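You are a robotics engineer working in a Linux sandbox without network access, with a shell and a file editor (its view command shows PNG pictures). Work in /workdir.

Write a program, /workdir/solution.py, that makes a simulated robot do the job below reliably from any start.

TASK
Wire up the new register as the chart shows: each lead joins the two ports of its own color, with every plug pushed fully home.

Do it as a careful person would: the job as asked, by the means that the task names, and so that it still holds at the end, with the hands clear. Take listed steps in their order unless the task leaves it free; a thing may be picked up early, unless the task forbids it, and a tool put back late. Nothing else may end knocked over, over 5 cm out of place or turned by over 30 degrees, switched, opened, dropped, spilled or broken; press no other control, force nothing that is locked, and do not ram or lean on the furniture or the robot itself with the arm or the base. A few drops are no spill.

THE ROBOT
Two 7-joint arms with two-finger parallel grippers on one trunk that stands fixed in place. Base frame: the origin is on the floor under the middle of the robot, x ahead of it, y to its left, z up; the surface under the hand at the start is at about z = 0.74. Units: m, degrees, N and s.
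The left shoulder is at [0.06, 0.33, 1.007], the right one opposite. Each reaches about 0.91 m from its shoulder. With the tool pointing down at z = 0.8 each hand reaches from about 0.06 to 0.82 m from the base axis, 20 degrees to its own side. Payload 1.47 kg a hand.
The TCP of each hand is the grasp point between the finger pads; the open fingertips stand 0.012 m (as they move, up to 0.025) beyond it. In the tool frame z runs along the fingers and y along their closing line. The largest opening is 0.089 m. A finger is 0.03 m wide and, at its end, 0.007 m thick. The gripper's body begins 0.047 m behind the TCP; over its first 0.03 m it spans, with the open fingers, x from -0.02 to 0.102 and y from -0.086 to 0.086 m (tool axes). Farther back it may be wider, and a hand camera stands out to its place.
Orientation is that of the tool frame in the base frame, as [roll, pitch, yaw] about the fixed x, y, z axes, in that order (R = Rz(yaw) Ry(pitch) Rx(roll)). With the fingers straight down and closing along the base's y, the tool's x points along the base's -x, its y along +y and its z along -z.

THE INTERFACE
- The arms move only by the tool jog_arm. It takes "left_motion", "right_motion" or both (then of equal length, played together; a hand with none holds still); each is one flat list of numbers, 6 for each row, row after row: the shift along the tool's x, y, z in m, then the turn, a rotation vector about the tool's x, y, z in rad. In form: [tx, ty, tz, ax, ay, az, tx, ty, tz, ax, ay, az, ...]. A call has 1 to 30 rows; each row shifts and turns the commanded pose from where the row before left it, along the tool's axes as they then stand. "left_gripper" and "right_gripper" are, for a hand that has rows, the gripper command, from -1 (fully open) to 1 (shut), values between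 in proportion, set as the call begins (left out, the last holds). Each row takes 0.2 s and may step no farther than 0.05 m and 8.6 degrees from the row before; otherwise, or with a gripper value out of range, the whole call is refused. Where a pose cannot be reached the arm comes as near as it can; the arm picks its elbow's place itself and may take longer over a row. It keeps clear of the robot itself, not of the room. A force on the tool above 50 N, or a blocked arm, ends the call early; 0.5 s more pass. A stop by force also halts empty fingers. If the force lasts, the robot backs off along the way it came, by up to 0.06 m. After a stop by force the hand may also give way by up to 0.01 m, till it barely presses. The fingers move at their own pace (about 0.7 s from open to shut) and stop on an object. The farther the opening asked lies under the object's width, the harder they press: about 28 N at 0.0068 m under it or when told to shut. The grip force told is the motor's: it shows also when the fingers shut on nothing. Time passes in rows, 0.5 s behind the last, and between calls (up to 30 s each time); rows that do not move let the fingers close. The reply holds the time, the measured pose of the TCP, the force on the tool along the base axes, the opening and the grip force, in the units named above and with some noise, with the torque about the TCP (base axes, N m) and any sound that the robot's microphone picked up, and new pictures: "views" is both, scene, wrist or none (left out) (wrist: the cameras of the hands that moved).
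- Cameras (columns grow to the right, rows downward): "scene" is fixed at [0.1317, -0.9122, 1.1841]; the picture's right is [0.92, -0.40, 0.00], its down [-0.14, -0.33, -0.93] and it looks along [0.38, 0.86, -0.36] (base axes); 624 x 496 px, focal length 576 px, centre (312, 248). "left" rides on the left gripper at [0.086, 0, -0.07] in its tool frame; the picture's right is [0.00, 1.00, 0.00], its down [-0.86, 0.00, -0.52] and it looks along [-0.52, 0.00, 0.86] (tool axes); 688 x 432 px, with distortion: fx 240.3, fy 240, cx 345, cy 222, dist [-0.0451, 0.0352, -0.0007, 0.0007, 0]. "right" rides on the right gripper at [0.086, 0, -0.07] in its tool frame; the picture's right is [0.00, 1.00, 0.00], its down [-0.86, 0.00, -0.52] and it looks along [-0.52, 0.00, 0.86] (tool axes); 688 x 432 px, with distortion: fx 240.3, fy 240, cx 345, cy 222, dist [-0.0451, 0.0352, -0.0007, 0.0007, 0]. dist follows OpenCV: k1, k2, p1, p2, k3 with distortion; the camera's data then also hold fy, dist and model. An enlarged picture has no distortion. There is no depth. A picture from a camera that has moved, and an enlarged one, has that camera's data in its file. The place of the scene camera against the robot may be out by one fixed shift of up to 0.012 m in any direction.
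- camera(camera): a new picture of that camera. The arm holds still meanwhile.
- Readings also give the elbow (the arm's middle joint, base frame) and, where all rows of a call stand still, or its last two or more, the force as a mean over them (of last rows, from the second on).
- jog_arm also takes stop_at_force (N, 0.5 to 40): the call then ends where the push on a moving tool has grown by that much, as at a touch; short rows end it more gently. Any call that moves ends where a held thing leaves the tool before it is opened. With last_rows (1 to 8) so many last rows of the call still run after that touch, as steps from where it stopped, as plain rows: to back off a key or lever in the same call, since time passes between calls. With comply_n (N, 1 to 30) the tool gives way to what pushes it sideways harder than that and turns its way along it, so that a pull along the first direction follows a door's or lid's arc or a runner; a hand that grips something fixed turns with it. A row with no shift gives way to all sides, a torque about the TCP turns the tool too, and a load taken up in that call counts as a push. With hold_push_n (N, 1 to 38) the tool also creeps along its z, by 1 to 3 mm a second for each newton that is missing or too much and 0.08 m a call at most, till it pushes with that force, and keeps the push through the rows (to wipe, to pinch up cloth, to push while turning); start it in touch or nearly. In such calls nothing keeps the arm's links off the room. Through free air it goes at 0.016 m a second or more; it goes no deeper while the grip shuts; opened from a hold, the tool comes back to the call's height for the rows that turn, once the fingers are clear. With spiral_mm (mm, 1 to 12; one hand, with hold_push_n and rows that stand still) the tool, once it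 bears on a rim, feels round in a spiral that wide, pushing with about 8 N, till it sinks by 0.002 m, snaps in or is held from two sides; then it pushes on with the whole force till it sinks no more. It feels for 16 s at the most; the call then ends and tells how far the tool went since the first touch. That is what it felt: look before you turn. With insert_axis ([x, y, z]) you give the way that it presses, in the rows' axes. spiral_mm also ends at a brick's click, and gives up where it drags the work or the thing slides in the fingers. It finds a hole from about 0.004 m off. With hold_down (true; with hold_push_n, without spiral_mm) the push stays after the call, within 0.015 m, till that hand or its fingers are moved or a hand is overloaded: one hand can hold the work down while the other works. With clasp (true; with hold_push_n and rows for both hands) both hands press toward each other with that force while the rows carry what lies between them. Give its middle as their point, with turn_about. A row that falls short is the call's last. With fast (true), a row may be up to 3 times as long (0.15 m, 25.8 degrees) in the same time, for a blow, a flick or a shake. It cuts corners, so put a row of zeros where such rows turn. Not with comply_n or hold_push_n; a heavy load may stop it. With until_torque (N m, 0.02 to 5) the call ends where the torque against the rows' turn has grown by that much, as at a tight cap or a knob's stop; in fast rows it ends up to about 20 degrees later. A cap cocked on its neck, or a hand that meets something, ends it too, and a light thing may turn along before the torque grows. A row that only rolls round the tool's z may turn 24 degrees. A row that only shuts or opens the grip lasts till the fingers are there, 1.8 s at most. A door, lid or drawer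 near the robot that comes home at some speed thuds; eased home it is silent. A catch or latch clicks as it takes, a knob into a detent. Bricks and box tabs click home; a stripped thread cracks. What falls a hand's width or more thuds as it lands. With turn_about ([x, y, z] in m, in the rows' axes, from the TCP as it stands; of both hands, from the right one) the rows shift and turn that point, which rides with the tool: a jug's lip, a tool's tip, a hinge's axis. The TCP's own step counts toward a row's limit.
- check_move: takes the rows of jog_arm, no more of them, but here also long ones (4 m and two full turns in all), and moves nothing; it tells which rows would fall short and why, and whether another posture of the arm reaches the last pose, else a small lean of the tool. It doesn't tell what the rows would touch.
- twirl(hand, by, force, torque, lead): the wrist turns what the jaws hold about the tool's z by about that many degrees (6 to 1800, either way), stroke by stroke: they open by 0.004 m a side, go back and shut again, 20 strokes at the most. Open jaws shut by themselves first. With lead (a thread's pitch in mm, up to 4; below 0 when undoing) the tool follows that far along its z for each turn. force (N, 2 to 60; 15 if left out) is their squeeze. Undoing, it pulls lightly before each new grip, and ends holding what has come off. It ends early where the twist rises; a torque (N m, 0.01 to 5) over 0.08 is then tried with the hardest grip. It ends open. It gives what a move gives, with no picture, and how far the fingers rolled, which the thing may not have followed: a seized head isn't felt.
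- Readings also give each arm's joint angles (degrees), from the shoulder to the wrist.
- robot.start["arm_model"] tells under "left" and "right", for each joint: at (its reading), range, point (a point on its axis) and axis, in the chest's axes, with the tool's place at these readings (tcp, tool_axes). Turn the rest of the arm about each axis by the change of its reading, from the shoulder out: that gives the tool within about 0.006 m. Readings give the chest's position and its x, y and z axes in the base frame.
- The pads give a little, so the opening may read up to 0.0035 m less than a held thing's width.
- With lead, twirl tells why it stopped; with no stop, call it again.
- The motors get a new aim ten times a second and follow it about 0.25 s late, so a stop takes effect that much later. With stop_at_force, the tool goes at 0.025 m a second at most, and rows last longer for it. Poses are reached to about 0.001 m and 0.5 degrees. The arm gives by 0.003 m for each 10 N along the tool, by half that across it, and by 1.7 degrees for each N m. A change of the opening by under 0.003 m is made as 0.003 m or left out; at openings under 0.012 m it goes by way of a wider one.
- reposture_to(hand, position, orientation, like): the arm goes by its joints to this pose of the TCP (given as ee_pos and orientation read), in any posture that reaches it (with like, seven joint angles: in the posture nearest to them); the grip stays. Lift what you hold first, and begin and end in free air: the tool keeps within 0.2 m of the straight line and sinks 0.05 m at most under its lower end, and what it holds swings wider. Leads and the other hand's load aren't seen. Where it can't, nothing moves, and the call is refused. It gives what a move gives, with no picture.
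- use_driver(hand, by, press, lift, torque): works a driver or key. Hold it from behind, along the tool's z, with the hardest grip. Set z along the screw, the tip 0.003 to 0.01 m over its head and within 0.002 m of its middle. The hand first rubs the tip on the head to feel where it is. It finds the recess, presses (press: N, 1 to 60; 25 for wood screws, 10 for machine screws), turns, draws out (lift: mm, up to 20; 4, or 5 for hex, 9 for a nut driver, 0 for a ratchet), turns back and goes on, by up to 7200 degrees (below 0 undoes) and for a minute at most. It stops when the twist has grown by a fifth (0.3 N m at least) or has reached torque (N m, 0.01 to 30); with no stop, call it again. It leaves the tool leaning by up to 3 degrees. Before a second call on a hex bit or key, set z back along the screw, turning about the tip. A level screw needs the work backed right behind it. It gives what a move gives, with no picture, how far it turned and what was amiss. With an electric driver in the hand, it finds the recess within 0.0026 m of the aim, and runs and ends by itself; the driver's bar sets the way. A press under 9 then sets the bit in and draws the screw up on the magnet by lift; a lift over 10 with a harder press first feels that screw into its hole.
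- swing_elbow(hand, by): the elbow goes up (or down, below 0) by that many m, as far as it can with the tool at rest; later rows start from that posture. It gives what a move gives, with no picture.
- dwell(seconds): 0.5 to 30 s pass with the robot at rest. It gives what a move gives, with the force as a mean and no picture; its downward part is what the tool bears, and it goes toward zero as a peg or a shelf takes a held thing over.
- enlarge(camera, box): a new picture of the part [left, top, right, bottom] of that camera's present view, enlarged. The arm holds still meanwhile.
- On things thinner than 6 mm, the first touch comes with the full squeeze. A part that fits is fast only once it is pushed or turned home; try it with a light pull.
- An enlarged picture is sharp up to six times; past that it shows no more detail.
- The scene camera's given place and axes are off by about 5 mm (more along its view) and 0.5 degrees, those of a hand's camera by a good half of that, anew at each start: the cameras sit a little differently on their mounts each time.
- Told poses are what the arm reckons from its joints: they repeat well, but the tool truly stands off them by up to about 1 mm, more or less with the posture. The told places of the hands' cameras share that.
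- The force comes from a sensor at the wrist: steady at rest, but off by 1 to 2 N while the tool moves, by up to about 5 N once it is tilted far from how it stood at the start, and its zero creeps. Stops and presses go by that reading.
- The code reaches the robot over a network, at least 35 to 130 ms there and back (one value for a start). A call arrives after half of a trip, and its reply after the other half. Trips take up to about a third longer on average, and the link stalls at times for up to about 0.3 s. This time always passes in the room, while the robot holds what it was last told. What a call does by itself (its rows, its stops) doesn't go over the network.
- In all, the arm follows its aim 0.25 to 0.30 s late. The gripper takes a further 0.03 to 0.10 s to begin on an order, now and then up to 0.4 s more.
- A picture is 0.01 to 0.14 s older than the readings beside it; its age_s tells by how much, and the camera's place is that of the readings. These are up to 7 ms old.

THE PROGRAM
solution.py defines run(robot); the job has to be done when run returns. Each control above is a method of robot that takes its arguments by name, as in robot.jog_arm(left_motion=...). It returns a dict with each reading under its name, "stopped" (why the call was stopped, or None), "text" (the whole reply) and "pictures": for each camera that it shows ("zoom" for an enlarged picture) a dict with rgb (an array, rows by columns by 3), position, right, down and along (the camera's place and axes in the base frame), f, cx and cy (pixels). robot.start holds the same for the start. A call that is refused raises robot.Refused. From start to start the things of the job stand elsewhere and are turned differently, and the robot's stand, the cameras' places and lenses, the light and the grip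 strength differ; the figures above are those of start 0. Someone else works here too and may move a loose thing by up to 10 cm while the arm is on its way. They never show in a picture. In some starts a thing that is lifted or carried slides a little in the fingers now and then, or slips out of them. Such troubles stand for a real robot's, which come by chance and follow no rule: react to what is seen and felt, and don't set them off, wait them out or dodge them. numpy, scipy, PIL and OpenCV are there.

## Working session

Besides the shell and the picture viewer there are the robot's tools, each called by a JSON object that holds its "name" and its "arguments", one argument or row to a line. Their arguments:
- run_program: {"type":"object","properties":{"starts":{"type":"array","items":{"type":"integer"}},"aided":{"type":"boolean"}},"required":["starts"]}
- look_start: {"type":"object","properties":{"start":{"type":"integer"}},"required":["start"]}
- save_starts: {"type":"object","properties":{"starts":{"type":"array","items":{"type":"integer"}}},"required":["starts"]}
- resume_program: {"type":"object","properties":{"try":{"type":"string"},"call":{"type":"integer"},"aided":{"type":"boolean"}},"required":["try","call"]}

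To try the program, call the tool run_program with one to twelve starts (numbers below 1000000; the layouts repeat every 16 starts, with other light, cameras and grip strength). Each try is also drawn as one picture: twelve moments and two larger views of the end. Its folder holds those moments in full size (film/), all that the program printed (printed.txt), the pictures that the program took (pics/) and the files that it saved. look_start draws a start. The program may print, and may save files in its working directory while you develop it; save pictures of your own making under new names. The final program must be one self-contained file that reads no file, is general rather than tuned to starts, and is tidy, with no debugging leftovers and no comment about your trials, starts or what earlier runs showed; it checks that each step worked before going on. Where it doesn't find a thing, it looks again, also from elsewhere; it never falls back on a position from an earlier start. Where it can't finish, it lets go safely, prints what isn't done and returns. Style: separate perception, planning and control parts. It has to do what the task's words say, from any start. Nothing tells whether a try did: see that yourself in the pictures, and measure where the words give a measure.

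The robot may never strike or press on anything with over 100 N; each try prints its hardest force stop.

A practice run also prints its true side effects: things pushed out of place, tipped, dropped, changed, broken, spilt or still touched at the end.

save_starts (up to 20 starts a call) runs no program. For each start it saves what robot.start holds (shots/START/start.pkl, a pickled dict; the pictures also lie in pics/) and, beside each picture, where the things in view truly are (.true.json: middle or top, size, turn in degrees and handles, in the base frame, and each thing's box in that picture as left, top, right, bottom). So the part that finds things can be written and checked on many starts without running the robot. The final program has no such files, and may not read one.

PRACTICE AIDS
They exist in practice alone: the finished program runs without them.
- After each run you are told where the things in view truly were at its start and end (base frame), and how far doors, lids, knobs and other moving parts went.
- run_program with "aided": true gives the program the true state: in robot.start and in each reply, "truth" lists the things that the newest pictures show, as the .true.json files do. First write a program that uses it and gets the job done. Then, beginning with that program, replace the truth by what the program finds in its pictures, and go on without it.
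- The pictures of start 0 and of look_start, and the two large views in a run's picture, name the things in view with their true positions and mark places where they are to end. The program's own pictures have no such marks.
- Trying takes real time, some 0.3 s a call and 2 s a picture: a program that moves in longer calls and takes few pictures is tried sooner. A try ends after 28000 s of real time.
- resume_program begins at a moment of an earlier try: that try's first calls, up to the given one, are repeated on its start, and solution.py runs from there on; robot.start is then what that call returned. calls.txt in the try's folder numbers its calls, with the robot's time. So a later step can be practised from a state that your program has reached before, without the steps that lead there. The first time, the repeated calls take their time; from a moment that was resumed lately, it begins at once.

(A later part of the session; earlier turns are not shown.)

```bash
cd /workdir; cat src/50_control.py
```

```text
# ----------------------------------------------------------------------------
# Control: the arms
# ----------------------------------------------------------------------------

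def rows_along(path):
    return [np.r_[start.local(end.p), start.turn_to(end)] for start, end in zip(path, path[1:])]


def motions(rows):
    """The arguments for these rows of each hand, filled up to one length."""
    count = max(map(len, rows.values()))
    return {f"{side}_motion": np.vstack([*own, np.zeros((count - len(own), 6))]).ravel().tolist()
            for side, own in rows.items()}


class Arms:
    """Both arms, with the latest readings."""

    def __init__(self, robot):
        self.robot, self.readings = robot, robot.start
        self.arm = {side: Arm(self, side) for side in SIDES}

    def jog(self, rows, opening=None, **options):
        """Plays rows, given by side. Returns whether they all ran."""
        grippers = {f"{side}_gripper": max(1 - 2 * gap / FULL_OPENING, -1) for side, gap in (opening or {}).items()}
        for first in range(0, max(map(len, rows.values())), 30):
            part = {side: own[first:first + 30] for side, own in rows.items()}
            self.readings = self.robot.jog_arm(**motions(part), **grippers, **options)
            if self.readings["stopped"]:
                return False
        return True

    def follow(self, paths, opening=None, pace=1.0, **options):
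        rows = {side: rows_along(subdivide([self.arm[side].pose, *path], 0.046 * pace, 8.2 * pace))
                for side, path in paths.items()}
        return self.jog(rows, opening, **options)

    def can_follow(self, paths):
        rows = {side: rows_along([self.arm[side].pose, *path]) for side, path in paths.items()}
        try:
            return "fall short" not in self.robot.check_move(**motions(rows))["text"]
        except self.robot.Refused:
            return False


class Arm:
    """One arm, with its gripper and its camera."""

    def __init__(self, arms, side):
        self.arms, self.side = arms, side
        self.lens, self.lens_pose = View(arms.readings["pictures"][side]), self.pose
        self.mount, self.gains = np.zeros(4), np.ones(3)
        self.wrist_sense = np.sign(arms.readings["arm_model"][side]["axis"][-1][2])
        self.easy_posture = None

    def read(self, name):
        return np.array(self.arms.readings[f"{self.side}_{name}"], float)

    @property
    def pose(self):
        return Pose(self.read("ee_pos"), turn("xyz", self.read("orientation")))

    @property
    def force(self):
        return self.read("wrist_force")

    @property
    def width(self):
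        return float(self.read("gripper_width"))

    @property
    def heard_snap(self):
        return "snap" in self.arms.readings.get("heard", "")

    @property
    def unwinding(self):
        """The turn about the vertical that brings the wrist to the middle of its range."""
        return -self.wrist_sense * self.read("joint angles")[-1]

    def follow(self, path, opening=None, **options):
        return self.arms.follow({self.side: path}, None if opening is None else {self.side: opening}, **options)

    def feel_along(self, path, force):
        """Follows a path till a force of this size stops the hand and stays. Returns whether it got to the end."""
        rest, width = self.force, self.width
        poses = subdivide([self.pose, *path], 0.045, 8)[1:]
        for _ in range(4):
            if self.follow(poses, stop_at_force=force):
                return True
            gaps = [np.dot(self.pose.gap_to(pose), (1, 0.002)) for pose in poses]
            if np.linalg.norm(self.force - rest) > 0.5 * force or self.width < width - 0.002 or gaps[-1] < 0.0025:
                break
            poses = poses[min(np.argmin(gaps) + 1, len(poses) - 1):]
        return False

    def nudge(self, shift, rotation=np.zeros(3), **options):
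        """Moves the arm's aim by one small step, given in the base's axes."""
        R = self.pose.R
        return self.arms.jog({self.side: [np.r_[shift @ R, rotation @ R]]}, **options)

    def set_opening(self, opening):
        self.arms.jog({self.side: [np.zeros(6)] * 2}, {self.side: opening})

    def view(self, picture):
        return View(picture, self.mount, self.gains)

    def picture(self):
        return self.arms.robot.camera(camera=self.side)["pictures"][self.side]

    def enlarged(self, points):
        """An enlarged picture that takes in these points."""
        pixels = self.lens.project(self.lens_pose.apply(self.pose.local(points.reshape(-1, 3))))
        pixels = np.clip(pixels, 0, self.lens.rgb.shape[1::-1])
        box = np.r_[np.floor(pixels.min(0)), np.ceil(pixels.max(0))].astype(int).tolist()
        return self.arms.robot.enlarge(camera=self.side, box=box)["pictures"]["zoom"]


# ----------------------------------------------------------------------------
# Control: looking
# ----------------------------------------------------------------------------

GOOD_FIT = 0.85
WIDE_OPEN = {side: FULL_OPENING for side in SIDES}
OVERVIEWS = ((0.0, 0.0), (-0.05, -0.10), (0.02, 0.12), (-0.09, 0.04))  # shifts of the cameras: ahead and outward


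def calibrate(arms):
    """Finds each camera's colour cast and true mount from its open fingers, seen against the table."""
    round_the_fingertips = [(0.045, 0.07, 0.03), (0.045, -0.07, 0.03), (-0.025, 0.06, 0.0), (-0.025, -0.06, 0.0)]
    best_fit = dict.fromkeys(SIDES, 0.0)
    for x, y in ((0.30, 0.22), (0.24, 0.12), (0.26, 0.32), (0.22, 0.40)):
        arms.follow({side: [camera_pose((x, y * OUTWARD[side], TABLE_Z + 0.34), 0, -12)] for side in SIDES}, WIDE_OPEN)
        for side, arm in arms.arm.items():
            if best_fit[side] < GOOD_FIT:
                picture = arm.enlarged(arm.pose.apply(round_the_fingertips))
                mount, fit = camera_mount(picture, arm.pose, arm.width)
                if fit > best_fit[side]:
                    best_fit[side], arm.mount, arm.gains = fit, mount, colour_gains(picture)
        if min(best_fit.values()) >= GOOD_FIT:
            return


def survey(arms):
    """Looks at the devices' fronts from more and more places till all ports are found. Returns them and their row."""
    views, found = [], None
    for x, left, right in ((0.30, 0.22, -0.32), (0.36, 0.05, -0.48), (0.36, 0.36, -0.14), (0.26, 0.14, -0.24)):
        places = {"left": (x, left, TABLE_Z + 0.31), "right": (x, right, TABLE_Z + 0.31)}
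        arms.follow({side: [camera_pose(place, 0, 20)] for side, place in places.items()})
        views += [arm.view(arm.picture()) for arm in arms.arm.values()]
        found = find_ports(views)
        if found and len(found[0]) == 2 * len(SHAPES):
            break
    return found


def look_over_table(arms, row, ports, shift):
    """Brings both hands to their overviews, in their usual postures, and maps the table."""
    def path(arm):
        drawn_back = in_lane(row, arm.pose.at_height(max(arm.pose.p[2], TABLE_Z + 0.13)), 0.14)
        return [drawn_back, *swing(drawn_back, goals[arm.side], arm.unwinding)]

    goals = {side: overview_pose(row, side, shift) for side in SIDES}
    if not arms.follow({side: path(arm) for side, arm in arms.arm.items()}, WIDE_OPEN):
        for arm in arms.arm.values():
            get_clear(arm, row)
        arms.follow({side: path(arm) for side, arm in arms.arm.items()}, WIDE_OPEN)
    for side, arm in arms.arm.items():
        joints = arm.read("joint angles")
        distance, degrees = arm.pose.gap_to(goals[side])
        if arm.easy_posture is None:
            arm.easy_posture = joints
        if distance > 0.02 or degrees > 8 or np.abs(joints - arm.easy_posture).max() > 30:
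            orientation = Rotation.from_matrix(goals[side].R).as_euler("xyz", degrees=True)
            try:
                arms.readings = arms.robot.reposture_to(hand=side, position=goals[side].p.tolist(),
                                                        orientation=orientation.tolist(), like=arm.easy_posture.tolist())
            except arms.robot.Refused:
                arm.follow([goals[side]])
    return map_table([arm.view(arm.picture()) for arm in arms.arm.values()], row, ports)


def take_stock(arms, row, ports, overview):
    """Maps the table. A port whose plug shows neither in this overview nor in the next counts as empty again."""
    tables = look_over_table(arms, row, ports, OVERVIEWS[overview])
    doubtful = [port for port in ports if port.filled and not holds_plug(tables, port)]
    if not doubtful:
        return tables
    tables = look_over_table(arms, row, ports, OVERVIEWS[(overview + 1) % len(OVERVIEWS)])
    for port in doubtful:
        port.filled = holds_plug(tables, port)
    return look_over_table(arms, row, ports, OVERVIEWS[overview])


def look_at_grip(arm, row, ports, job):
    """The job, with its plug and its grip as the hand that hovers over them sees them."""
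    plug, grip = job.plug, job.grip
    table = TableMap(arm.view(arm.enlarged(grip.spot.apply(grid((-0.075, 0.10), (-0.05, 0.05))))), row, ports)
    if grip.is_on_cable:
        shift = piece_shift(table, plug.colour, grip.piece)
        if shift is not None:
            return replace(job, plug=replace(plug, table=table), start=job.start.moved(shift),
                           grip=replace(grip, spot=grip.spot.moved(shift), piece=grip.piece + shift))
    else:
        for seen in sorted(find_plugs([table], plug.colour, 2), key=lambda seen: seen.pose.gap_to(plug.pose)):
            if np.all(np.less(seen.pose.gap_to(plug.pose), (0.02, 25))):
                return replace(job, plug=replace(seen, on_side=plug.on_side), start=seen.pose,
                               grip=replace(grip, spot=body_grip(seen).spot))
    raise Setback("it is no longer where it lay")


def home_in(arm, row, ports, job):
    """Looks and shifts till the hand is right over the grip, and checks that the fingers have room."""
    for _ in range(3):
        aim, job = job.grip.spot, look_at_grip(arm, row, ports, job)
        grip, in_the_way = best_entry(row.ahead(0.003), job.plug, job.grip)
        if abs(aim.local(grip.spot.p)[1]) > 0.007 and has_room(row, grip):
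            arm.follow([grip.tool.moved(HOVER * Z)])
            continue
        if in_the_way > min(2 + 1.5 * grip.cost, BLOCKED - 1):
            break
        if not grip.is_on_cable and is_hemmed_in(job.plug, grip):
            grip.rise, grip.spare = max(grip.rise, CABLE + 0.0005), 0.005 if isinstance(job, Insertion) else grip.spare
        return replace(job, grip=grip)
    raise Setback("there is no room for the fingers")


def look_at_port(arm, port, held):
    """Measures the port and the plug that is held before it. Returns the plug's pose in the tool's frame, or None."""
    expected = arm.pose @ held
    area = np.vstack([expected.apply(body_corners((0.024, 0.02), -0.005)), port.pose.apply([(0, 0, 0.02)])])
    view = arm.view(arm.enlarged(area))
    plug = measure_held_plug(view, port.colour, expected)
    port.pose = measure_port(view, port, SHAPES[port.colour].width) or port.pose
    return plug and arm.pose.inverse() @ plug


# ----------------------------------------------------------------------------
# Control: picking up, laying down and plugging in
# ----------------------------------------------------------------------------

TOUCH = 4.0             # ends a descent
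SNAG = 6.0              # ends a carry
TUG = 12.0              # ends a tow
RIM_PUSH = 15.0         # a plug that has not begun to slide in by then stands on the rim
HARDEST_PUSH = 40.0
AIMS = 0.001 * np.array([(0, 1.2), (0, 3), (0, -1.5), (1.3, 1.2), (-1.3, 1.2), (0, -4)])  # across and up
GIVE = np.array([0.0004, 0.00025, 0.00025])  # of the arm, in m per N: along a push and across it


def other_side(side):
    return SIDES[1 - SIDES.index(side)]


def hover(arms, row, job):
    """Brings the hand over the grip, while the other hand makes way."""
    arm, idle = arms.arm[job.side], other_side(job.side)
    path = job.approach_path(row, arm.pose)
    arms.follow({job.side: path, idle: [parking_pose(idle)]}, {job.side: job.grip.opening})
    if arm.pose.gap_to(path[-1])[0] > 0.01:
        raise Setback("the hand did not get over it")


def take_hold(arm, job):
    """Comes down, shuts the fingers and checks by their width what they hold. Returns its pose in the tool's frame."""
    grip, shape = job.grip, SHAPES[job.plug.colour]
    over_cables = replace(grip, rise=max(grip.rise, CABLE + 0.0005)).tool
    landing = over_cables.moved(grip.slide)
    arm.follow([landing.at_height(arm.pose.p[2]), landing.moved(0.035 * Z)], grip.opening)
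    if grip.entry and not (arm.feel_along([landing], TOUCH) and arm.feel_along([over_cables], SNAG)):
        raise Setback("the fingers were held back")
    if not arm.feel_along([grip.tool], TOUCH) and not grip.is_on_cable:
        arm.nudge(0.0005 * Z)
    if arm.pose.p[2] - replace(grip, rise=0).tool.p[2] > (0.002 if grip.is_on_cable else max(grip.rise, CABLE) + 0.002):
        raise Setback("a finger came down on something")
    arm.set_opening(0)
    is_exact = isinstance(job, Insertion)
    if is_exact and not shape.is_round and abs(arm.width - shape.height) < 0.001:
        raise LiesOnItsSide("the plug lies on its side")
    if grip.is_on_cable:
        is_held = 0.001 < arm.width < CABLE + 0.002
    else:
        is_held = abs(arm.width - shape.width) < 0.0006 if is_exact else arm.width > shape.height - 0.002
    if not is_held:
        raise Setback("the fingers did not get a clean hold")
    return Pose((arm.pose.inverse() @ job.gripped).p * (1, 0, 1), job.held.R) if is_exact else job.held


def carry(arm, row, job, held):
    width, start, end = arm.width, arm.pose, job.end_pose(held)
    if arm.feel_along(job.lifting_path(start), SNAG):
        arm.feel_along(job.carrying_path(row, arm.pose, end), TUG if isinstance(job, Tow) else SNAG)
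    if arm.width < width - 0.002:
        raise Setback("it slipped out of the fingers")
    if arm.pose.gap_to(end)[0] > 0.01:
        raise Setback("it was held back on the way")


def lay_down(arm, shift):
    """Moves what the hand holds aside by this shift and lowers it to the table."""
    arm.feel_along([arm.pose.at_height(max(arm.pose.p[2], TABLE_Z + FINGER_END + HOVER)).moved(shift)], SNAG)
    arm.feel_along([resting_on_table(arm.pose, arm.width + SPARE_OPENING, 0.005)], TOUCH)


def let_go(arm):
    """Opens the fingers, a little for a plug and more for a cable, and draws them straight off."""
    arm.set_opening(max(arm.width + SPARE_OPENING, 0.028 * (arm.width < 2 * CABLE)))
    arm.feel_along([arm.pose.moved(-0.035 * arm.pose.R[:, 2])], 2 * SNAG)


def get_clear(arm, row):
    """Rises till no cable can hang on a finger unfelt. One that does is given slack and stripped off on the table."""
    for _ in range(4):
        low, rest = in_lane(row, arm.pose), arm.force
        if arm.feel_along([low, low.at_height(TABLE_Z + 0.28)], TOUCH):
            return
        pull = unit((arm.force - rest) * (1, 1, 0) + 1e-6 * row.R[:, 0])
        low = resting_on_table(in_lane(row, low.moved(0.04 * pull)), arm.width, 0.002)
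        arm.feel_along([low], 2 * SNAG)
        arm.set_opening(0.05 if arm.width < 0.04 else 0.015)


def tip_in_port(arm, port, held):
    """Where the held plug's tip is, in the port's frame, and the turn that would line the plug up."""
    plug = arm.pose @ held
    tip = port.pose.local(plug.ahead(HALF_BODY + SHAPES[port.colour].tip).p)
    return tip, plug.R @ plug.turn_to(port.pose)


def line_up(arm, port, held):
    """Brings the tip to just before the hole in ever shorter steps, each of which takes out the last one's miss."""
    for gap in (0.007, 0.003):
        arm.follow([port.seat.ahead(-SHAPES[port.colour].tip - gap) @ held.inverse()], stop_at_force=TOUCH)


def push_home(arm, port, held):
    """Pushes step by step, giving way sideways. Returns whether the plug snapped in."""
    rest, touched = arm.force, None
    for _ in range(45):
        tip, rotation = tip_in_port(arm, port, held)
        force = (arm.force - rest) @ port.pose.R
        if touched is None and -force[0] > 2.5:
            touched = tip[0]
        if -force[0] > HARDEST_PUSH or -force[0] > RIM_PUSH and tip[0] < touched + 0.001:
            break
        if tip[0] - (touched or 0) > SHAPES[port.colour].tip + 0.005:
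            break
        step = -0.7 * tip if touched is None else 0.00012 * force
        step[0] = 0.0015 if touched is None else 0.002
        arm.nudge(port.pose.R @ step, 0.5 * rotation)
        if arm.heard_snap:
            arm.nudge(0.002 * port.pose.R[:, 0])
            unload(arm, rest)
            return True
    unload(arm, rest)
    return False


def unload(arm, rest):
    """Takes the arm's aim back till the hand hardly presses."""
    for _ in range(4):
        force = arm.force - rest
        if np.linalg.norm(force) < 4:
            return
        arm.nudge(GIVE * force)


def plug_in(arm, port, as_gripped):
    """Tries one aim after the other, as long as the plug lies straight in the fingers and stands out of them."""
    for across, up in AIMS:
        seen = look_at_port(arm, port, as_gripped)
        held, aim = seen or as_gripped, replace(port, pose=port.pose @ Pose(np.array([0, across, up])))
        if as_gripped.local(held.p)[0] < -1.5 * GRIP_SETBACK:
            break
        line_up(arm, aim, held)
        if push_home(arm, aim, held):
            port.filled = True
            return
        has_turned = tip_in_port(arm, aim, held)[0][0] > SHAPES[port.colour].tip + 0.001
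        arm.follow([port.seat.ahead(-STAND_OFF) @ held.inverse()])
        if has_turned or not seen:
            break
    raise Setback("the plug did not go in")


def do_job(arms, row, ports, tables, job):
    arm = arms.arm[job.side]
    hover(arms, row, job)
    job = home_in(arm, row, ports, job)
    try:
        held = take_hold(arm, job)
    except (Setback, arms.robot.Refused):
        let_go(arm)
        raise
    try:
        carry(arm, row, job, held)
        if isinstance(job, Insertion):
            plug_in(arm, job.port, held)
    except (Setback, arms.robot.Refused):
        if arm.width > 0.001:
            lay_down(arm, shift_to_free_place(row, tables, job.plug.colour, arm.pose @ held))
        let_go(arm)
        get_clear(arm, row)
        raise
    let_go(arm)
    if job.grip.is_on_cable:
        get_clear(arm, row)


# ----------------------------------------------------------------------------
# The whole job
# ----------------------------------------------------------------------------

MOST_ROUNDS = 45


def wire_up(arms, row, ports):
    """Plugs in lead after lead, till the pictures show a plug in every port or nothing more can be done."""
    def is_possible(job):
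        idle = other_side(job.side)
        return arms.can_follow({job.side: job.whole_path(row, arms.arm[job.side].pose), idle: [parking_pose(idle)]})

    planner, fruitless = Planner(row, ports, is_possible), 0
    for _ in range(MOST_ROUNDS):
        tables = take_stock(arms, row, ports, fruitless)
        if all(port.filled for port in ports):
            return
        job = planner.choose(loose_plugs(tables, ports), tables)
        fruitless = 0 if job else fruitless + 1
        if fruitless == len(OVERVIEWS):
            return
        if job:
            try:
                do_job(arms, row, ports, tables, job)
                planner.note(job, None)
            except (Setback, arms.robot.Refused) as setback:
                print(f"{job.plug.colour} lead: {setback}; looking again.")
                planner.note(job, setback)


def run(robot):
    arms = Arms(robot)
    calibrate(arms)
    ports, row = survey(arms) or ([], None)
    ports = [port for port in ports if mate_of(port, ports)]
    if ports:
        wire_up(arms, row, ports)
    undone = [colour for colour in SHAPES if sum(port.filled for port in ports if port.colour == colour) < 2]
    print(f"Not done: the {', '.join(undone)} lead(s)." if undone else "All leads are plugged in.")
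```

```bash
cd /workdir; cat src/40_plan.py
```

```text
# ----------------------------------------------------------------------------
# Planning: poses and paths of the hand
# ----------------------------------------------------------------------------

DOWN = np.diag([-1.0, 1.0, -1.0])   # fingers down, the camera behind them
HOVER = 0.065                       # the height of the last look and of carrying
LANE = 0.10                         # this far from the devices the hand can turn freely
HIGH_CARRY = 0.22                   # a lead's second plug goes this high, so that its loop sweeps nothing
FIRST_TOW = np.array([-0.20, -0.03, 0.28])  # the far end of a tow: before, beyond and above the port
SECOND_TOW = np.array([-0.32, 0.03, 0.28])
STAND_OFF = 0.038                   # how far before its seat a plug is lined up
DRAW = 0.05                         # how far a plug is pulled out by its cable before it is lifted
GRIP_SETBACK = 0.005                # the fingers' middle behind that of the body
SPARE_OPENING = 0.010


def camera_pose(place, heading, tilt):
    """The tool's pose that puts its camera at this place. A tilt above zero lets it look farther ahead."""
    R = turn("z", heading) @ turn("y", -tilt) @ DOWN
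    return Pose(np.asarray(place) - R @ CAMERA_PLACE, R)


def overview_pose(row, side, shift=(0.0, 0.0)):
    """The pose from which a hand sees its half of the table, with its wrist in the middle of its range."""
    place = row.apply([shift[0] - 0.135, OUTWARD[side] * (0.27 + shift[1]), 0.36])
    return camera_pose(place, row.yaw + 180, -16)


def parking_pose(side):
    return Pose(SHOULDERS[side] + (0.26, 0.17 * OUTWARD[side], 0), turn("z", 180) @ DOWN)


def hand_points(opening):
    """The hand's outermost points, in the tool's frame; the first four are the fingers' ends."""
    finger, knuckle = opening / 2 + FINGER_THICKNESS, 0.054 + 0.36 * opening
    corners = [(0.015, finger, FINGER_END), (-0.015, finger, FINGER_END), (0.02, knuckle, -0.045),
               (-0.02, knuckle, -0.045), (-0.02, knuckle, -0.075), (0.02, knuckle, -0.075), (-0.038, 0.04, -0.077),
               (-0.053, 0.03, -0.083), (-0.053, 0.03, -0.12), (0.11, 0.03, -0.06), (0.11, 0.03, -0.11)]
    return np.array([(x, sign * y, z) for x, y, z in corners for sign in (1, -1)])


def is_clear(row, tool, opening):
    """Whether the hand keeps off the devices and their feet."""
    depth, _, height = row.local(tool.apply(hand_points(opening))).T
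    in_device = [(depth > back - 0.005) & (height < top + 0.003) for back, top in DEVICE_STEPS]
    return not np.any(in_device) and np.all(depth[:4] < -0.014)


def is_over_table(row, place):
    x, y, _ = row.local(place)
    return x > -TABLE_DEPTH - 0.005 and abs(y) < TABLE_HALF_LENGTH - 0.01


def resting_on_table(tool, opening, rise):
    """This pose, raised or lowered till the hand's lowest point is so far over the table."""
    return tool.moved((TABLE_Z + rise - tool.apply(hand_points(opening))[:, 2].min()) * Z)


def in_lane(row, tool, distance=LANE):
    """This pose, drawn back from the devices to at least that distance."""
    return tool.moved(-max(row.local(tool.p)[0] + distance, 0) * row.R[:, 0])


def swing(start, end, degrees, pivot=None):
    """Poses from start to end that turn the way round that is nearest to so many degrees.

    They lie on a straight line or, with a pivot that they pass on the inside of the turn, on an arc about it.
    """
    degrees += wrap(end.yaw - start.yaw - degrees)
    shares = np.linspace(0, 1, 6)[1:]
    places = start.p + shares[:, None] * (end.p - start.p)
    if pivot is not None:
        first, last = (complex(*(pose.p - pivot)[:2]) for pose in (start, end))
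        arc = np.angle(last / first)
        if arc * degrees > 0:
            spokes = (abs(first) + shares * (abs(last) - abs(first))) * np.exp(1j * (np.angle(first) + shares * arc))
            places[:, :2] = pivot[:2] + np.c_[spokes.real, spokes.imag]
    return [Pose(place, end.turned((share - 1) * degrees).R) for place, share in zip(places, shares)]


@dataclass
class Grip:
    """Where and how the hand takes a plug or, if `piece` holds some of its points, a cable."""
    spot: Pose                  # its x runs along the plug or the cable, toward the tip
    width: float
    piece: np.ndarray = None
    way: float = 0.0            # along the cable, from the plug's collar
    tilt: float = 0.0           # the hand leans back by this much
    skew: float = 0.0           # and is turned against the plug by this much
    is_reversed: bool = False   # the camera is on the tip's side
    rise: float = 0.0005        # of the fingers' ends over the table
    spare: float = SPARE_OPENING
    entry: float = 0.0          # the fingers come down so far ahead, and push crossing cables off as they slide in
    backing_cost: float = 0.2   # of an entry from behind, which leaves the lead on top of those cables
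    cost: float = 0.0

    @property
    def is_on_cable(self):
        return self.piece is not None

    @property
    def opening(self):
        return self.width + self.spare + 1.6 * FINGER_HALF_WIDTH * np.tan(np.radians(abs(self.skew)))

    @property
    def tool(self):
        R = self.spot.R @ turn("z", self.skew + 180 * self.is_reversed) @ turn("y", -self.tilt) @ DOWN
        return resting_on_table(Pose(self.spot.p - (FINGER_END - 0.004) * R[:, 2], R), self.opening, self.rise)

    @property
    def slide(self):
        return self.entry * self.spot.R[:, 0]

    def is_near(self, other):
        return self.is_on_cable == other.is_on_cable and np.linalg.norm(self.spot.p - other.spot.p) < 0.012


@dataclass
class PlugMove:
    """A plug's way from `start` to a better place on the table. The other jobs are variations of it."""
    plug: Plug
    grip: Grip
    start: Pose
    target: Pose
    carrying_turn: float
    side: str = None
    reaching_turn: float = 0.0  # of the hand, from the overview to the grip
    cost: float = 0.0
    pivot: np.ndarray = None    # the lead's bend, which stays put if the plug goes round it
    rise: float = 0.0           # of the way, over the usual height of carrying

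    @property
    def gripped(self):
        """The plug's pose once the fingers are shut and have turned it their way."""
        return self.start.turned(self.grip.skew, self.grip.spot.p)

    @property
    def held(self):
        """What is carried, in the tool's frame."""
        return self.grip.tool.inverse() @ self.gripped

    def approach_path(self, row, start):
        """From high over the table to the hover over the grip."""
        hover = self.grip.tool.moved(HOVER * Z)
        return swing(start, in_lane(row, hover.moved(0.04 * Z), 0.14), self.reaching_turn) + [hover]

    def lifting_path(self, start):
        """From the grip to the height of carrying. A plug that is covered is first drawn free."""
        if self.grip.entry:
            drawn = start.moved(0.012 * Z + self.grip.slide + 0.025 * unit(self.grip.slide))
            return [start.moved(0.003 * Z), drawn, drawn.at_height(start.p[2] + HOVER)]
        if not self.grip.is_on_cable:
            return [start.moved(HOVER * Z)]
        drawn = start.moved(0.01 * Z - DRAW * self.grip.spot.R[:, 0])
        return [start.moved(0.008 * Z), drawn, drawn.moved(0.02 * Z)]

    def carrying_path(self, row, lifted, end):
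        """Over the other leads and down."""
        above = end.at_height(max(lifted.p[2], end.p[2]))
        first, last = in_lane(row, lifted), in_lane(row, above)
        across = [first, *(in_lane(row, pose) for pose in swing(first, last, self.carrying_turn, self.pivot))]
        return [*(pose.moved(self.rise * Z) for pose in across), last, above, end]

    def end_pose(self, held):
        return resting_on_table(self.target @ held.inverse(), self.grip.opening, max(self.grip.rise, 0) / 4 + 0.002)

    def farthest_pose(self, end):
        return end

    def key_poses(self):
        """The poses that ask most of the arm, each with the turn that is made from the grip on."""
        return [(self.grip.tool, 0), (self.end_pose(self.held), self.carrying_turn)]

    def whole_path(self, row, start):
        """The whole way, with some turn to spare at the grip and at the target."""
        tool, end = self.grip.tool, self.end_pose(self.held)
        lifting, spare = self.lifting_path(tool), 4 * np.sign(self.reaching_turn + np.array([0, self.carrying_turn]))
        return [*self.approach_path(row, start), tool.turned(spare[0]), *lifting,
                *self.carrying_path(row, lifting[-1], end), self.farthest_pose(end).turned(spare[1])]


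@dataclass
class Insertion(PlugMove):
    """A plug's way into its port."""
    port: Port = None

    def end_pose(self, held):
        return self.target.ahead(-STAND_OFF) @ held.inverse()

    def farthest_pose(self, end):
        return end.moved((STAND_OFF + 0.015) * self.target.R[:, 0])


@dataclass
class Tow(Insertion):
    """The way of a stray lead's first plug: up and past its port, to draw the lead out from under the others."""

    reach: np.ndarray = None

    def far_end(self, end):
        """The pose at which the hand turns back, and its turn against the pose at the port."""
        onward = -np.sign(self.port.pose.local(self.start.p)[1])
        return Pose(self.port.pose.apply(self.reach * (1, onward, 1)), end.turned(60 * onward).R), 60 * onward

    def carrying_path(self, row, lifted, end):
        far, turned = self.far_end(end)
        first, above = in_lane(row, lifted), end.at_height(lifted.p[2])
        out, back = swing(first, far, self.carrying_turn + turned), swing(far, in_lane(row, above), -turned)
        return [first, *out, *back, above, end]

    def key_poses(self):
        far, turned = self.far_end(self.end_pose(self.held))
        return [(far, self.carrying_turn + turned), *super().key_poses()]


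@dataclass
class Haul(PlugMove):
    """The way of a cable whose plug hangs over the table's edge: up and in, far enough to bring the plug onto the table."""

    def lifting_path(self, start):
        return [start.moved(0.008 * Z), start.moved(0.04 * Z)]

    def carrying_path(self, row, lifted, end):
        return [end.moved(HIGH_CARRY * Z), end]


def stretch(side, tool):
    """How near a pose is to the end of the arm's reach; from 1 on it is beyond it."""
    return max(0, (np.linalg.norm(tool.p - 0.25 * tool.R[:, 2] - SHOULDERS[side]) - 0.60) / 0.15)


def strain(side, tool, turned):
    """The same, for the arm's reach and the wrist's range, if the hand has turned so far from the overview."""
    wrist = abs(azimuth(tool.p - 0.25 * tool.R[:, 2] - SHOULDERS[side]) - 12 * OUTWARD[side] - turned)
    return max(stretch(side, tool), (wrist - 165) / 75)


def with_hands(row, job):
    """A job as either hand could do it, the easiest way first, but for what is plainly out of reach."""
    poses, jobs = job.key_poses(), []
    nearest = wrap(job.grip.tool.yaw - row.yaw)
    for side, reaching in itertools.product(SIDES, (nearest, nearest - np.copysign(360, nearest))):
        effort = max(strain(side, pose, reaching + turned) for pose, turned in poses)
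        if effort < 1:
            cost = effort + 10 * max(effort - 0.7, 0) + abs(reaching) / 1000
            jobs.append(replace(job, side=side, reaching_turn=reaching, cost=cost))
    if jobs and is_clear(row, poses[-1][0], job.grip.opening):
        yield from sorted(jobs, key=lambda job: job.cost)


# ----------------------------------------------------------------------------
# Planning: grips
# ----------------------------------------------------------------------------

ROLL = 52               # a plug that is laid down at this lean falls off its side
SKEW = 16
ENTRIES = (0, *np.arange(0.02, 0.085, 0.01), *-np.arange(0.02, 0.065, 0.01))
BLOCKED = 7.0           # a grip that costs this much for what lies in its way is not tried


def finger_area(grip, z, first=0.0, last=0.0, margin=0.0):
    """Points at this height that the open fingers cover on their way between two places ahead of the grip."""
    reach = FINGER_HALF_WIDTH + margin
    along = np.arange(min(first, last) - reach, max(first, last) + reach + 0.004, 0.002)
    beside = np.arange(grip.width / 2 + 0.002, grip.opening / 2 + FINGER_THICKNESS + margin, 0.0015)
    return grip.spot.at_height(TABLE_Z).apply(grid(along, np.r_[beside, -beside], z))


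def obstruction(plug, grip):
    """The cost of what lies where the fingers come down, across what they are to grip, and between the two."""
    table, landing = plug.table, grip.spot.at_height(TABLE_Z).moved(grip.slide)
    foreign, clutter = (table.others[plug.colour], table.clutter) if grip.is_on_cable else surroundings(plug)

    def plugs_in(area):
        return np.mean(np.minimum(table.at(clutter, area), table.at(table.bodies, area)) > 0.5)

    along, span = np.arange(-FINGER_HALF_WIDTH, FINGER_HALF_WIDTH + 0.004, 0.002), grip.opening / 2 + FINGER_THICKNESS
    between = grid(along, np.linspace(-0.4, 0.4, 5) * grip.width, CABLE if grip.is_on_cable else plug.section[1])
    cost = 6 * table.share(clutter, finger_area(grip, CABLE / 2, grip.entry, grip.entry))
    cost += min(80 * plugs_in(finger_area(grip, 2 * CABLE, grip.entry, grip.entry, 0.002)), 3)
    cost += min(30 * plugs_in(finger_area(grip, 2 * CABLE, grip.entry, grip.entry, 0.010)), 0.8)
    cost += 25 * table.share(foreign, landing.apply(between))
    cost += 25 * table.overhung(landing.apply(grid(along, np.linspace(-span, span, 21))), plug.colour)
    if not grip.entry:
        return cost + 1.5 * (not grip.is_on_cable and may_scoop(plug))
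    cost += 6 * table.share(clutter, finger_area(grip, 3 * CABLE, grip.entry, grip.entry))
    cost += 40 * plugs_in(finger_area(grip, 2 * CABLE, grip.entry))
    cost += BLOCKED * table.is_at_seated_plug(finger_area(grip, 0, grip.entry))
    return cost + 0.3 + 7 * abs(grip.entry) + grip.backing_cost * (grip.entry < 0) + 0.3 * is_hemmed_in(plug, grip)


def may_scoop(plug):
    """Whether another lead may pass over a plug's front end, and be lifted with it."""
    nose = np.arange(HALF_BODY - 0.006, HALF_BODY + SHAPES[plug.colour].tip + 0.003, 0.002)
    above = np.array([grid(nose, np.linspace(-0.014, 0.014, 5), z) for z in np.linspace(0.008, PORT_Z - TABLE_Z, 5)])
    return plug.table.share(surroundings(plug)[0], plug.pose.at_height(TABLE_Z).apply(above)) > 0.025


def is_hemmed_in(plug, grip):
    """Whether a cable shows where the fingers end up."""
    return plug.table.share(surroundings(plug)[1], finger_area(grip, CABLE / 2)) > 0.04


def best_entry(row, plug, grip):
    """The grip with its easiest entry, and the cost of what lies in the way of that."""
    entries = [replace(grip, entry=entry) for entry in ((0,) if grip.is_on_cable else ENTRIES)]
    costs = [obstruction(plug, entry) if has_room(row, entry) else BLOCKED for entry in entries]
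    return entries[np.argmin(costs)], min(costs)


def has_room(row, grip):
    shifts = [slide + rise * Z for slide in (0, grip.slide) for rise in (0, 0.03, HOVER)]
< truncated lines 315-337 >
...ing_grips(plug, **style):
    if plug.is_hidden or plug.on_side:
        return []
    cost = 2.5 * rests_on_cable(plug)
    return [body_grip(plug, tilt=5, cost=cost, **style), body_grip(plug, tilt=13, cost=cost + 0.4, **style)]


def moving_grips(plug):
    """Grips on the body, high up if it is to be rolled off its side, and on the cable."""
    grips = []
    if not plug.is_hidden:
        grip = body_grip(plug, rise=0.008) if plug.on_side else body_grip(plug, cost=1.5 * rests_on_cable(plug))
        grips += [grip, replace(grip, is_reversed=True, cost=grip.cost + 0.2)]
    for index in (4, 6, 8, 11, 14, 18, 22, 27, 32, 38):
        if index + 3 < len(plug.cable):
            grips += cable_grips(plug.cable, index, 0.2 + 0.04 * index + 2 * plug.on_side)
    return grips


def usable(row, plug, grips):
    """Those of the grips that the hand has room for, with the cost of what lies in their way."""
    for grip in skewed_grips(row, plug, grips):
        grip, cost = best_entry(row, plug, grip)
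        if cost < BLOCKED and is_over_table(row, grip.spot.p):
            yield replace(grip, cost=grip.cost + cost)


# ----------------------------------------------------------------------------
# Planning: places
# ----------------------------------------------------------------------------

def mate_of(thing, things):
    return next((other for other in things if other.colour == thing.colour and other is not thing), None)


def of_colour(things, colour):
    return [thing for thing in things if thing.colour == colour]


def port_side(port, ports):
    """1 for the left one of a colour's two ports, -1 for the right one."""
    return 1 if port.pose.p[1] > mate_of(port, ports).pose.p[1] else -1


def end_side(plug, plugs):
    """1 if the plug is the left end of its lead's loop, looking the way that it points, else -1."""
    def leftness(end, other):
        headings = np.unwrap(azimuth(np.diff(end.cable, axis=0)), period=360)
        bend = np.clip((headings[-1] - headings[0]) / 150, -1, 1) if len(headings) else 0
        return bend - (np.clip(end.pose.local(other.pose.p)[1] / 0.03, -1, 1) if other else 0)

    mate = mate_of(plug, plugs)
    return 1 if leftness(plug, mate) > (leftness(mate, plug) if mate else 0) else -1


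def outwardness(row, port):
    return abs(row.local(port.pose.p)[1])


def lies_astray(row, plug, ports):
    """Whether a lead lies on the other half of the table than its ports."""
    home = np.mean([row.local(port.pose.p)[1] for port in of_colour(ports, plug.colour)])
    return np.sign(home) * row.local(bend_of(plug))[1] < -0.1


def overhang(row, place):
    """How far a place lies beyond the table's edge, or nearly so."""
    return max(0, -row.local(place)[0] - TABLE_DEPTH + 0.03)


def loop_depth(anchor, place):
    """How far from the devices a lead can reach that has one plug in this port and the other one at this place."""
    x, y, _ = anchor.pose.local(place)
    return (np.sqrt(max((LEAD_LENGTH + 2 * HALF_BODY) ** 2 - y ** 2, 0)) - x) / 2


def turn_into(port, ports, pose):
    """The turn that lines a plug up with its port and leaves the lead in a plain loop."""
    bias = 45 * port_side(port, ports)
    return -(wrap(pose.yaw - port.pose.yaw - bias) + bias)


def insertion(plug, grip, port, ports, kind=Insertion):
    """A lead's first plug goes low round the bend, and its second one as high as the cable lets it."""
    job = kind(plug, grip, plug.pose, port.seat, turn_into(port, ports, plug.pose), port=port)
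    anchor = mate_of(port, ports)
    if not anchor.filled:
        return replace(job, pivot=bend_of(plug) if len(plug.cable) > 30 else None)
    span = max(np.linalg.norm(place - anchor.pose.p) for place in (plug.pose.p, port.pose.ahead(-LANE).p))
    height = np.sqrt(max((0.8 * LEAD_LENGTH) ** 2 - span ** 2, 0))
    return replace(job, rise=np.clip(height, HOVER, HIGH_CARRY) - HOVER)


def cable_course(plug, port, ports):
    """Points along the line on which a lead will roughly lie once this plug is in its port."""
    anchor = mate_of(port, ports)
    corners = [port.pose.p, port.pose.ahead(-0.07).p, bend_of(plug)]
    if anchor.filled:
        half_span = np.linalg.norm(port.pose.p - anchor.pose.p) / 2
        reach = 0.04 + np.sqrt(max((LEAD_LENGTH / 2 - 0.015) ** 2 - half_span ** 2, 0))
        corners[2:] = [port.pose.toward(anchor.pose, 0.5).ahead(-reach).p, anchor.pose.ahead(-0.07).p]
    return np.vstack([np.linspace(start, end, 20) for start, end in zip(corners, corners[1:])])


def crowding(place, course):
    """From 1 for a plug right under a cable's course to 0 for one well off it."""
    return np.exp(-(np.linalg.norm((course - place)[:, :2], axis=1).min() / 0.035) ** 2)


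def has_slack(job, anchor):
    """Whether a lead, which may have a plug in this port, is long enough for a move."""
    if not anchor.filled or not job.grip.is_on_cable:
        return True
    collar, grip = anchor.seat.ahead(-HALF_BODY - COLLAR).p, job.grip
    length = LEAD_LENGTH - 0.05 - grip.way
    ends = grip.spot.ahead(-DRAW), job.target @ job.start.inverse() @ grip.spot
    return all(np.linalg.norm(end.p - collar) < max(length, np.linalg.norm(grip.spot.p - collar)) for end in ends)


def clutter_at(tables, colour, pose):
    """How much of the room for a plug at this pose, and for the fingers round it, other leads take up."""
    table = nearest_table(tables, pose.p)
    around = grid(np.arange(-0.04, 0.036, 0.004), np.arange(-0.028, 0.0281, 0.004), CABLE)
    return table.at(table.others[colour], Pose(pose.at_height(TABLE_Z).p, turn("z", pose.yaw)).apply(around)).mean()


def shift_to_free_place(row, tables, colour, pose):
    """The level shift that takes a held plug to a near place where it can be laid down."""
    _, y, z = row.local(pose.p)
    places = row.apply(grid(np.arange(-0.22, -0.089, 0.02), y + np.arange(-0.08, 0.081, 0.02), z)).reshape(-1, 3)
    return min(places - pose.p, key=lambda shift: 12 * clutter_at(tables, colour, pose.moved(shift)) + 4 * np.linalg.norm(shift))


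def resting_places(row, plug, port, ports, tables, step):
    """Free places about a step from a plug, from which a hand could plug it in: (that job, the turn to get there)."""
    anchor, whole_turn = mate_of(port, ports), turn_into(port, ports, plug.pose)
    _, across, height = row.local(plug.pose.p)
    places, bend = [], bend_of(plug)
    for x, y in itertools.product(np.arange(-0.24, -0.089, 0.025), across + np.arange(-0.21, 0.211, 0.03)):
        spot = row.apply([x, y, height])
        distance = np.linalg.norm(spot - plug.pose.p)
        if abs(y) > TABLE_HALF_LENGTH - 0.07 or anchor.filled and np.linalg.norm(spot - anchor.pose.p) > 0.8 * LEAD_LENGTH:
            continue
        for turned in np.array([0, 0.4, 0.7, 1]) * whole_turn:
            pose = Pose(spot, plug.pose.turned(turned).R)
            if distance > 0.03 or abs(turned) > 30 or plug.on_side:
                cost = 12 * clutter_at(tables, plug.colour, pose) + 5 * abs(distance - step) + abs(turned) / 300 + 5 * max(0, x + 0.125)
                if anchor.filled:
                    cost += 15 * max(0, loop_depth(anchor, spot) - 0.23)
                else:
                    cost += 15 * max(0, overhang(row, pose.apply(plug.pose.local(bend))) - overhang(row, bend))
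                places.append((cost, pose, turned))
    ranked = []
    for cost, pose, turned in sorted(places, key=lambda place: place[0]):
        moved = replace(plug, pose=pose, cable=plug.cable[:0])
        for job in itertools.islice(with_hands(row, insertion(moved, body_grip(moved, tilt=5), port, ports)), 1):
            ranked.append((cost + job.cost, job, turned))
        if len(ranked) == 60:
            break
    return [(job, turned) for _, job, turned in sorted(ranked, key=lambda entry: entry[0])]


# ----------------------------------------------------------------------------
# Planning: what to do next
# ----------------------------------------------------------------------------

class Planner:
    """Chooses jobs, and remembers what went wrong. `is_possible` tells whether an arm can follow a job's path.

    Jobs are offered as options (cost, jobs), to which each job adds its own cost. The cheapest possible one is done.
    """

    MOVING_COST = 1.3

    def __init__(self, row, ports, is_possible):
        self.row, self.ports, self.is_possible = row, ports, is_possible
        self.failed, self.on_their_sides = [], []
        self.strays = {}  # for each stray lead's colour, how far to the side of the robot it first lay
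        self.detours, self.rolls, self.setbacks_in_a_row = Counter(), Counter(), Counter()

    def note(self, job, setback):
        colour = job.plug.colour
        self.setbacks_in_a_row[colour] = self.setbacks_in_a_row[colour] + 1 if setback else 0
        job = replace(job, plug=replace(job.plug, table=None))
        if setback:
            self.failed.append(job)
        if isinstance(setback, LiesOnItsSide):
            self.on_their_sides.append(job.plug)
        elif job.plug.on_side:
            self.rolls[colour] += 1
        elif setback or not isinstance(job, Insertion):
            self.detours[colour] += 1

    def is_begun(self, colour):
        return any(port.filled for port in of_colour(self.ports, colour))

    def needs_towing(self, colour):
        return colour in self.strays and not self.is_begun(colour)

    def port_for(self, plug):
        """The outer one of a lead's ports comes first, so that the middle of the table stays open."""
        free = [port for port in of_colour(self.ports, plug.colour) if not port.filled]
        return max(free, key=lambda port: outwardness(self.row, port))

    def grips(self, plug, grips):
        """The usable grips. Each costs more for every time that it has failed."""
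        return [replace(grip, cost=grip.cost + 1.2 * sum(old.grip.is_near(grip) for old in self.failed))
                for grip in usable(self.row, plug, grips)]

    def inserting_options(self, plug, port):
        reach = SECOND_TOW if any(map(self.is_begun, self.strays)) else FIRST_TOW
        kind = functools.partial(Tow, reach=reach) if self.needs_towing(plug.colour) else Insertion
        for grip in self.grips(plug, inserting_grips(plug, backing_cost=0.2 if kind is Insertion else 0.8)):
            for job in with_hands(self.row, insertion(plug, grip, port, self.ports, kind)):
                failures = sum(getattr(old, "port", None) is port and old.side == job.side for old in self.failed)
                yield grip.cost + 0.2 * failures, [job]

    def moving_options(self, plug, port, tables):
        @functools.cache
        def places():
            step = 0.03 * min(self.detours[plug.colour] + self.rolls[plug.colour], 4)
            ranked = resting_places(self.row, plug, port, self.ports, tables, step)[:12]
            return list(itertools.islice((place for place in ranked if self.is_possible(place[0])), 3))

        def jobs(grip):
            roll = ROLL * port_side(port, self.ports) * (-1) ** self.rolls[plug.colour] * (plug.on_side and not grip.is_on_cable)
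            for number, (following, turned) in enumerate(places()):
                target = following.start @ Pose(np.zeros(3), turn("x", roll))
                for job in with_hands(self.row, PlugMove(plug, grip, plug.pose, target, turned)):
                    if has_slack(job, mate_of(port, self.ports)):
                        yield replace(job, cost=0.3 * job.cost + 0.2 * number)

        for grip in self.grips(plug, moving_grips(plug)):
            yield self.MOVING_COST + grip.cost, jobs(grip)

    def hauling_options(self, plug, port):
        for grip in self.grips(plug, moving_grips(plug)):
            _, y, height = self.row.local(grip.spot.p)
            toward = self.row.local(mate_of(port, self.ports).pose.p)[1] - y
            for share in (0.5, 0.2, 0.8):
                target = Pose(self.row.apply([-0.13, y + share * toward, height]), grip.spot.R)
                yield grip.cost, with_hands(self.row, Haul(plug, grip, grip.spot, target, 0))

    def order_cost(self, plug, port, plugs):
        """What speaks against taking this plug next.

        A lead with one plug in cannot slide off the table, so first plugs go first. Stray leads come next, the one
        farther from the robot first, while the way along the devices is still open. The second plugs follow, from the
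        back to the front.
        """
        cost = 0.4 * self.detours[plug.colour] + self.setbacks_in_a_row[plug.colour]
        if not self.is_begun(plug.colour):
            cost += 1.5 * (end_side(plug, plugs) != port_side(port, self.ports))
        if plug.colour in self.strays:
            return cost + (14 - 4 * (self.strays[plug.colour] == max(self.strays.values())) if self.needs_towing(plug.colour) else 6)
        course, depth = cable_course(plug, port, self.ports), -self.row.local(plug.pose.p)[0]
        cost += 2 * sum(crowding(other.pose.p, course) for other in plugs
                        if other.colour != plug.colour and other.colour not in self.strays)
        cost += min(100 * covered_length(plug), 1)
        return cost + (20 + 8 * depth if self.is_begun(plug.colour) else -3 * depth)

    def options(self, plug, plugs, tables):
        plug.on_side = any(old.colour == plug.colour and np.linalg.norm(old.pose.p - plug.pose.p) < 0.012
                           for old in self.on_their_sides)
        port = self.port_for(plug)
        if plug.is_hidden and not is_over_table(self.row, plug.pose.ahead(0.03).p):
            options = self.hauling_options(plug, port)
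        else:
            options = [*self.moving_options(plug, port, tables), *self.inserting_options(plug, port)]
        order_cost = self.order_cost(plug, port, plugs)
        return [(order_cost + cost, jobs) for cost, jobs in options]

    def cheapest(self, options):
        """The cheapest job that is possible. Of those that are much alike, only a few are tried."""
        numbers, tried = itertools.count(), Counter()
        heap = sorted((cost, next(numbers), jobs) for cost, jobs in options)
        while heap:
            cost, _, entry = heapq.heappop(heap)
            if not isinstance(entry, PlugMove):
                for job in entry:
                    heapq.heappush(heap, (cost + job.cost, next(numbers), job))
                continue
            kind = entry.plug.colour, entry.side, entry.reaching_turn > 0, *np.round(entry.target.p / 0.05)
            tried[kind] += 1
            if tried[kind] <= 2 and self.is_possible(entry):
                return entry
        return None

    def choose(self, plugs, tables):
        """The next job, or None."""
        for plug in plugs:
            if not self.is_begun(plug.colour) and lies_astray(self.row, plug, self.ports):
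                self.strays.setdefault(plug.colour, abs(plug.pose.p[1]))
        return self.cheapest(option for plug in plugs for option in self.options(plug, plugs, tables))
```

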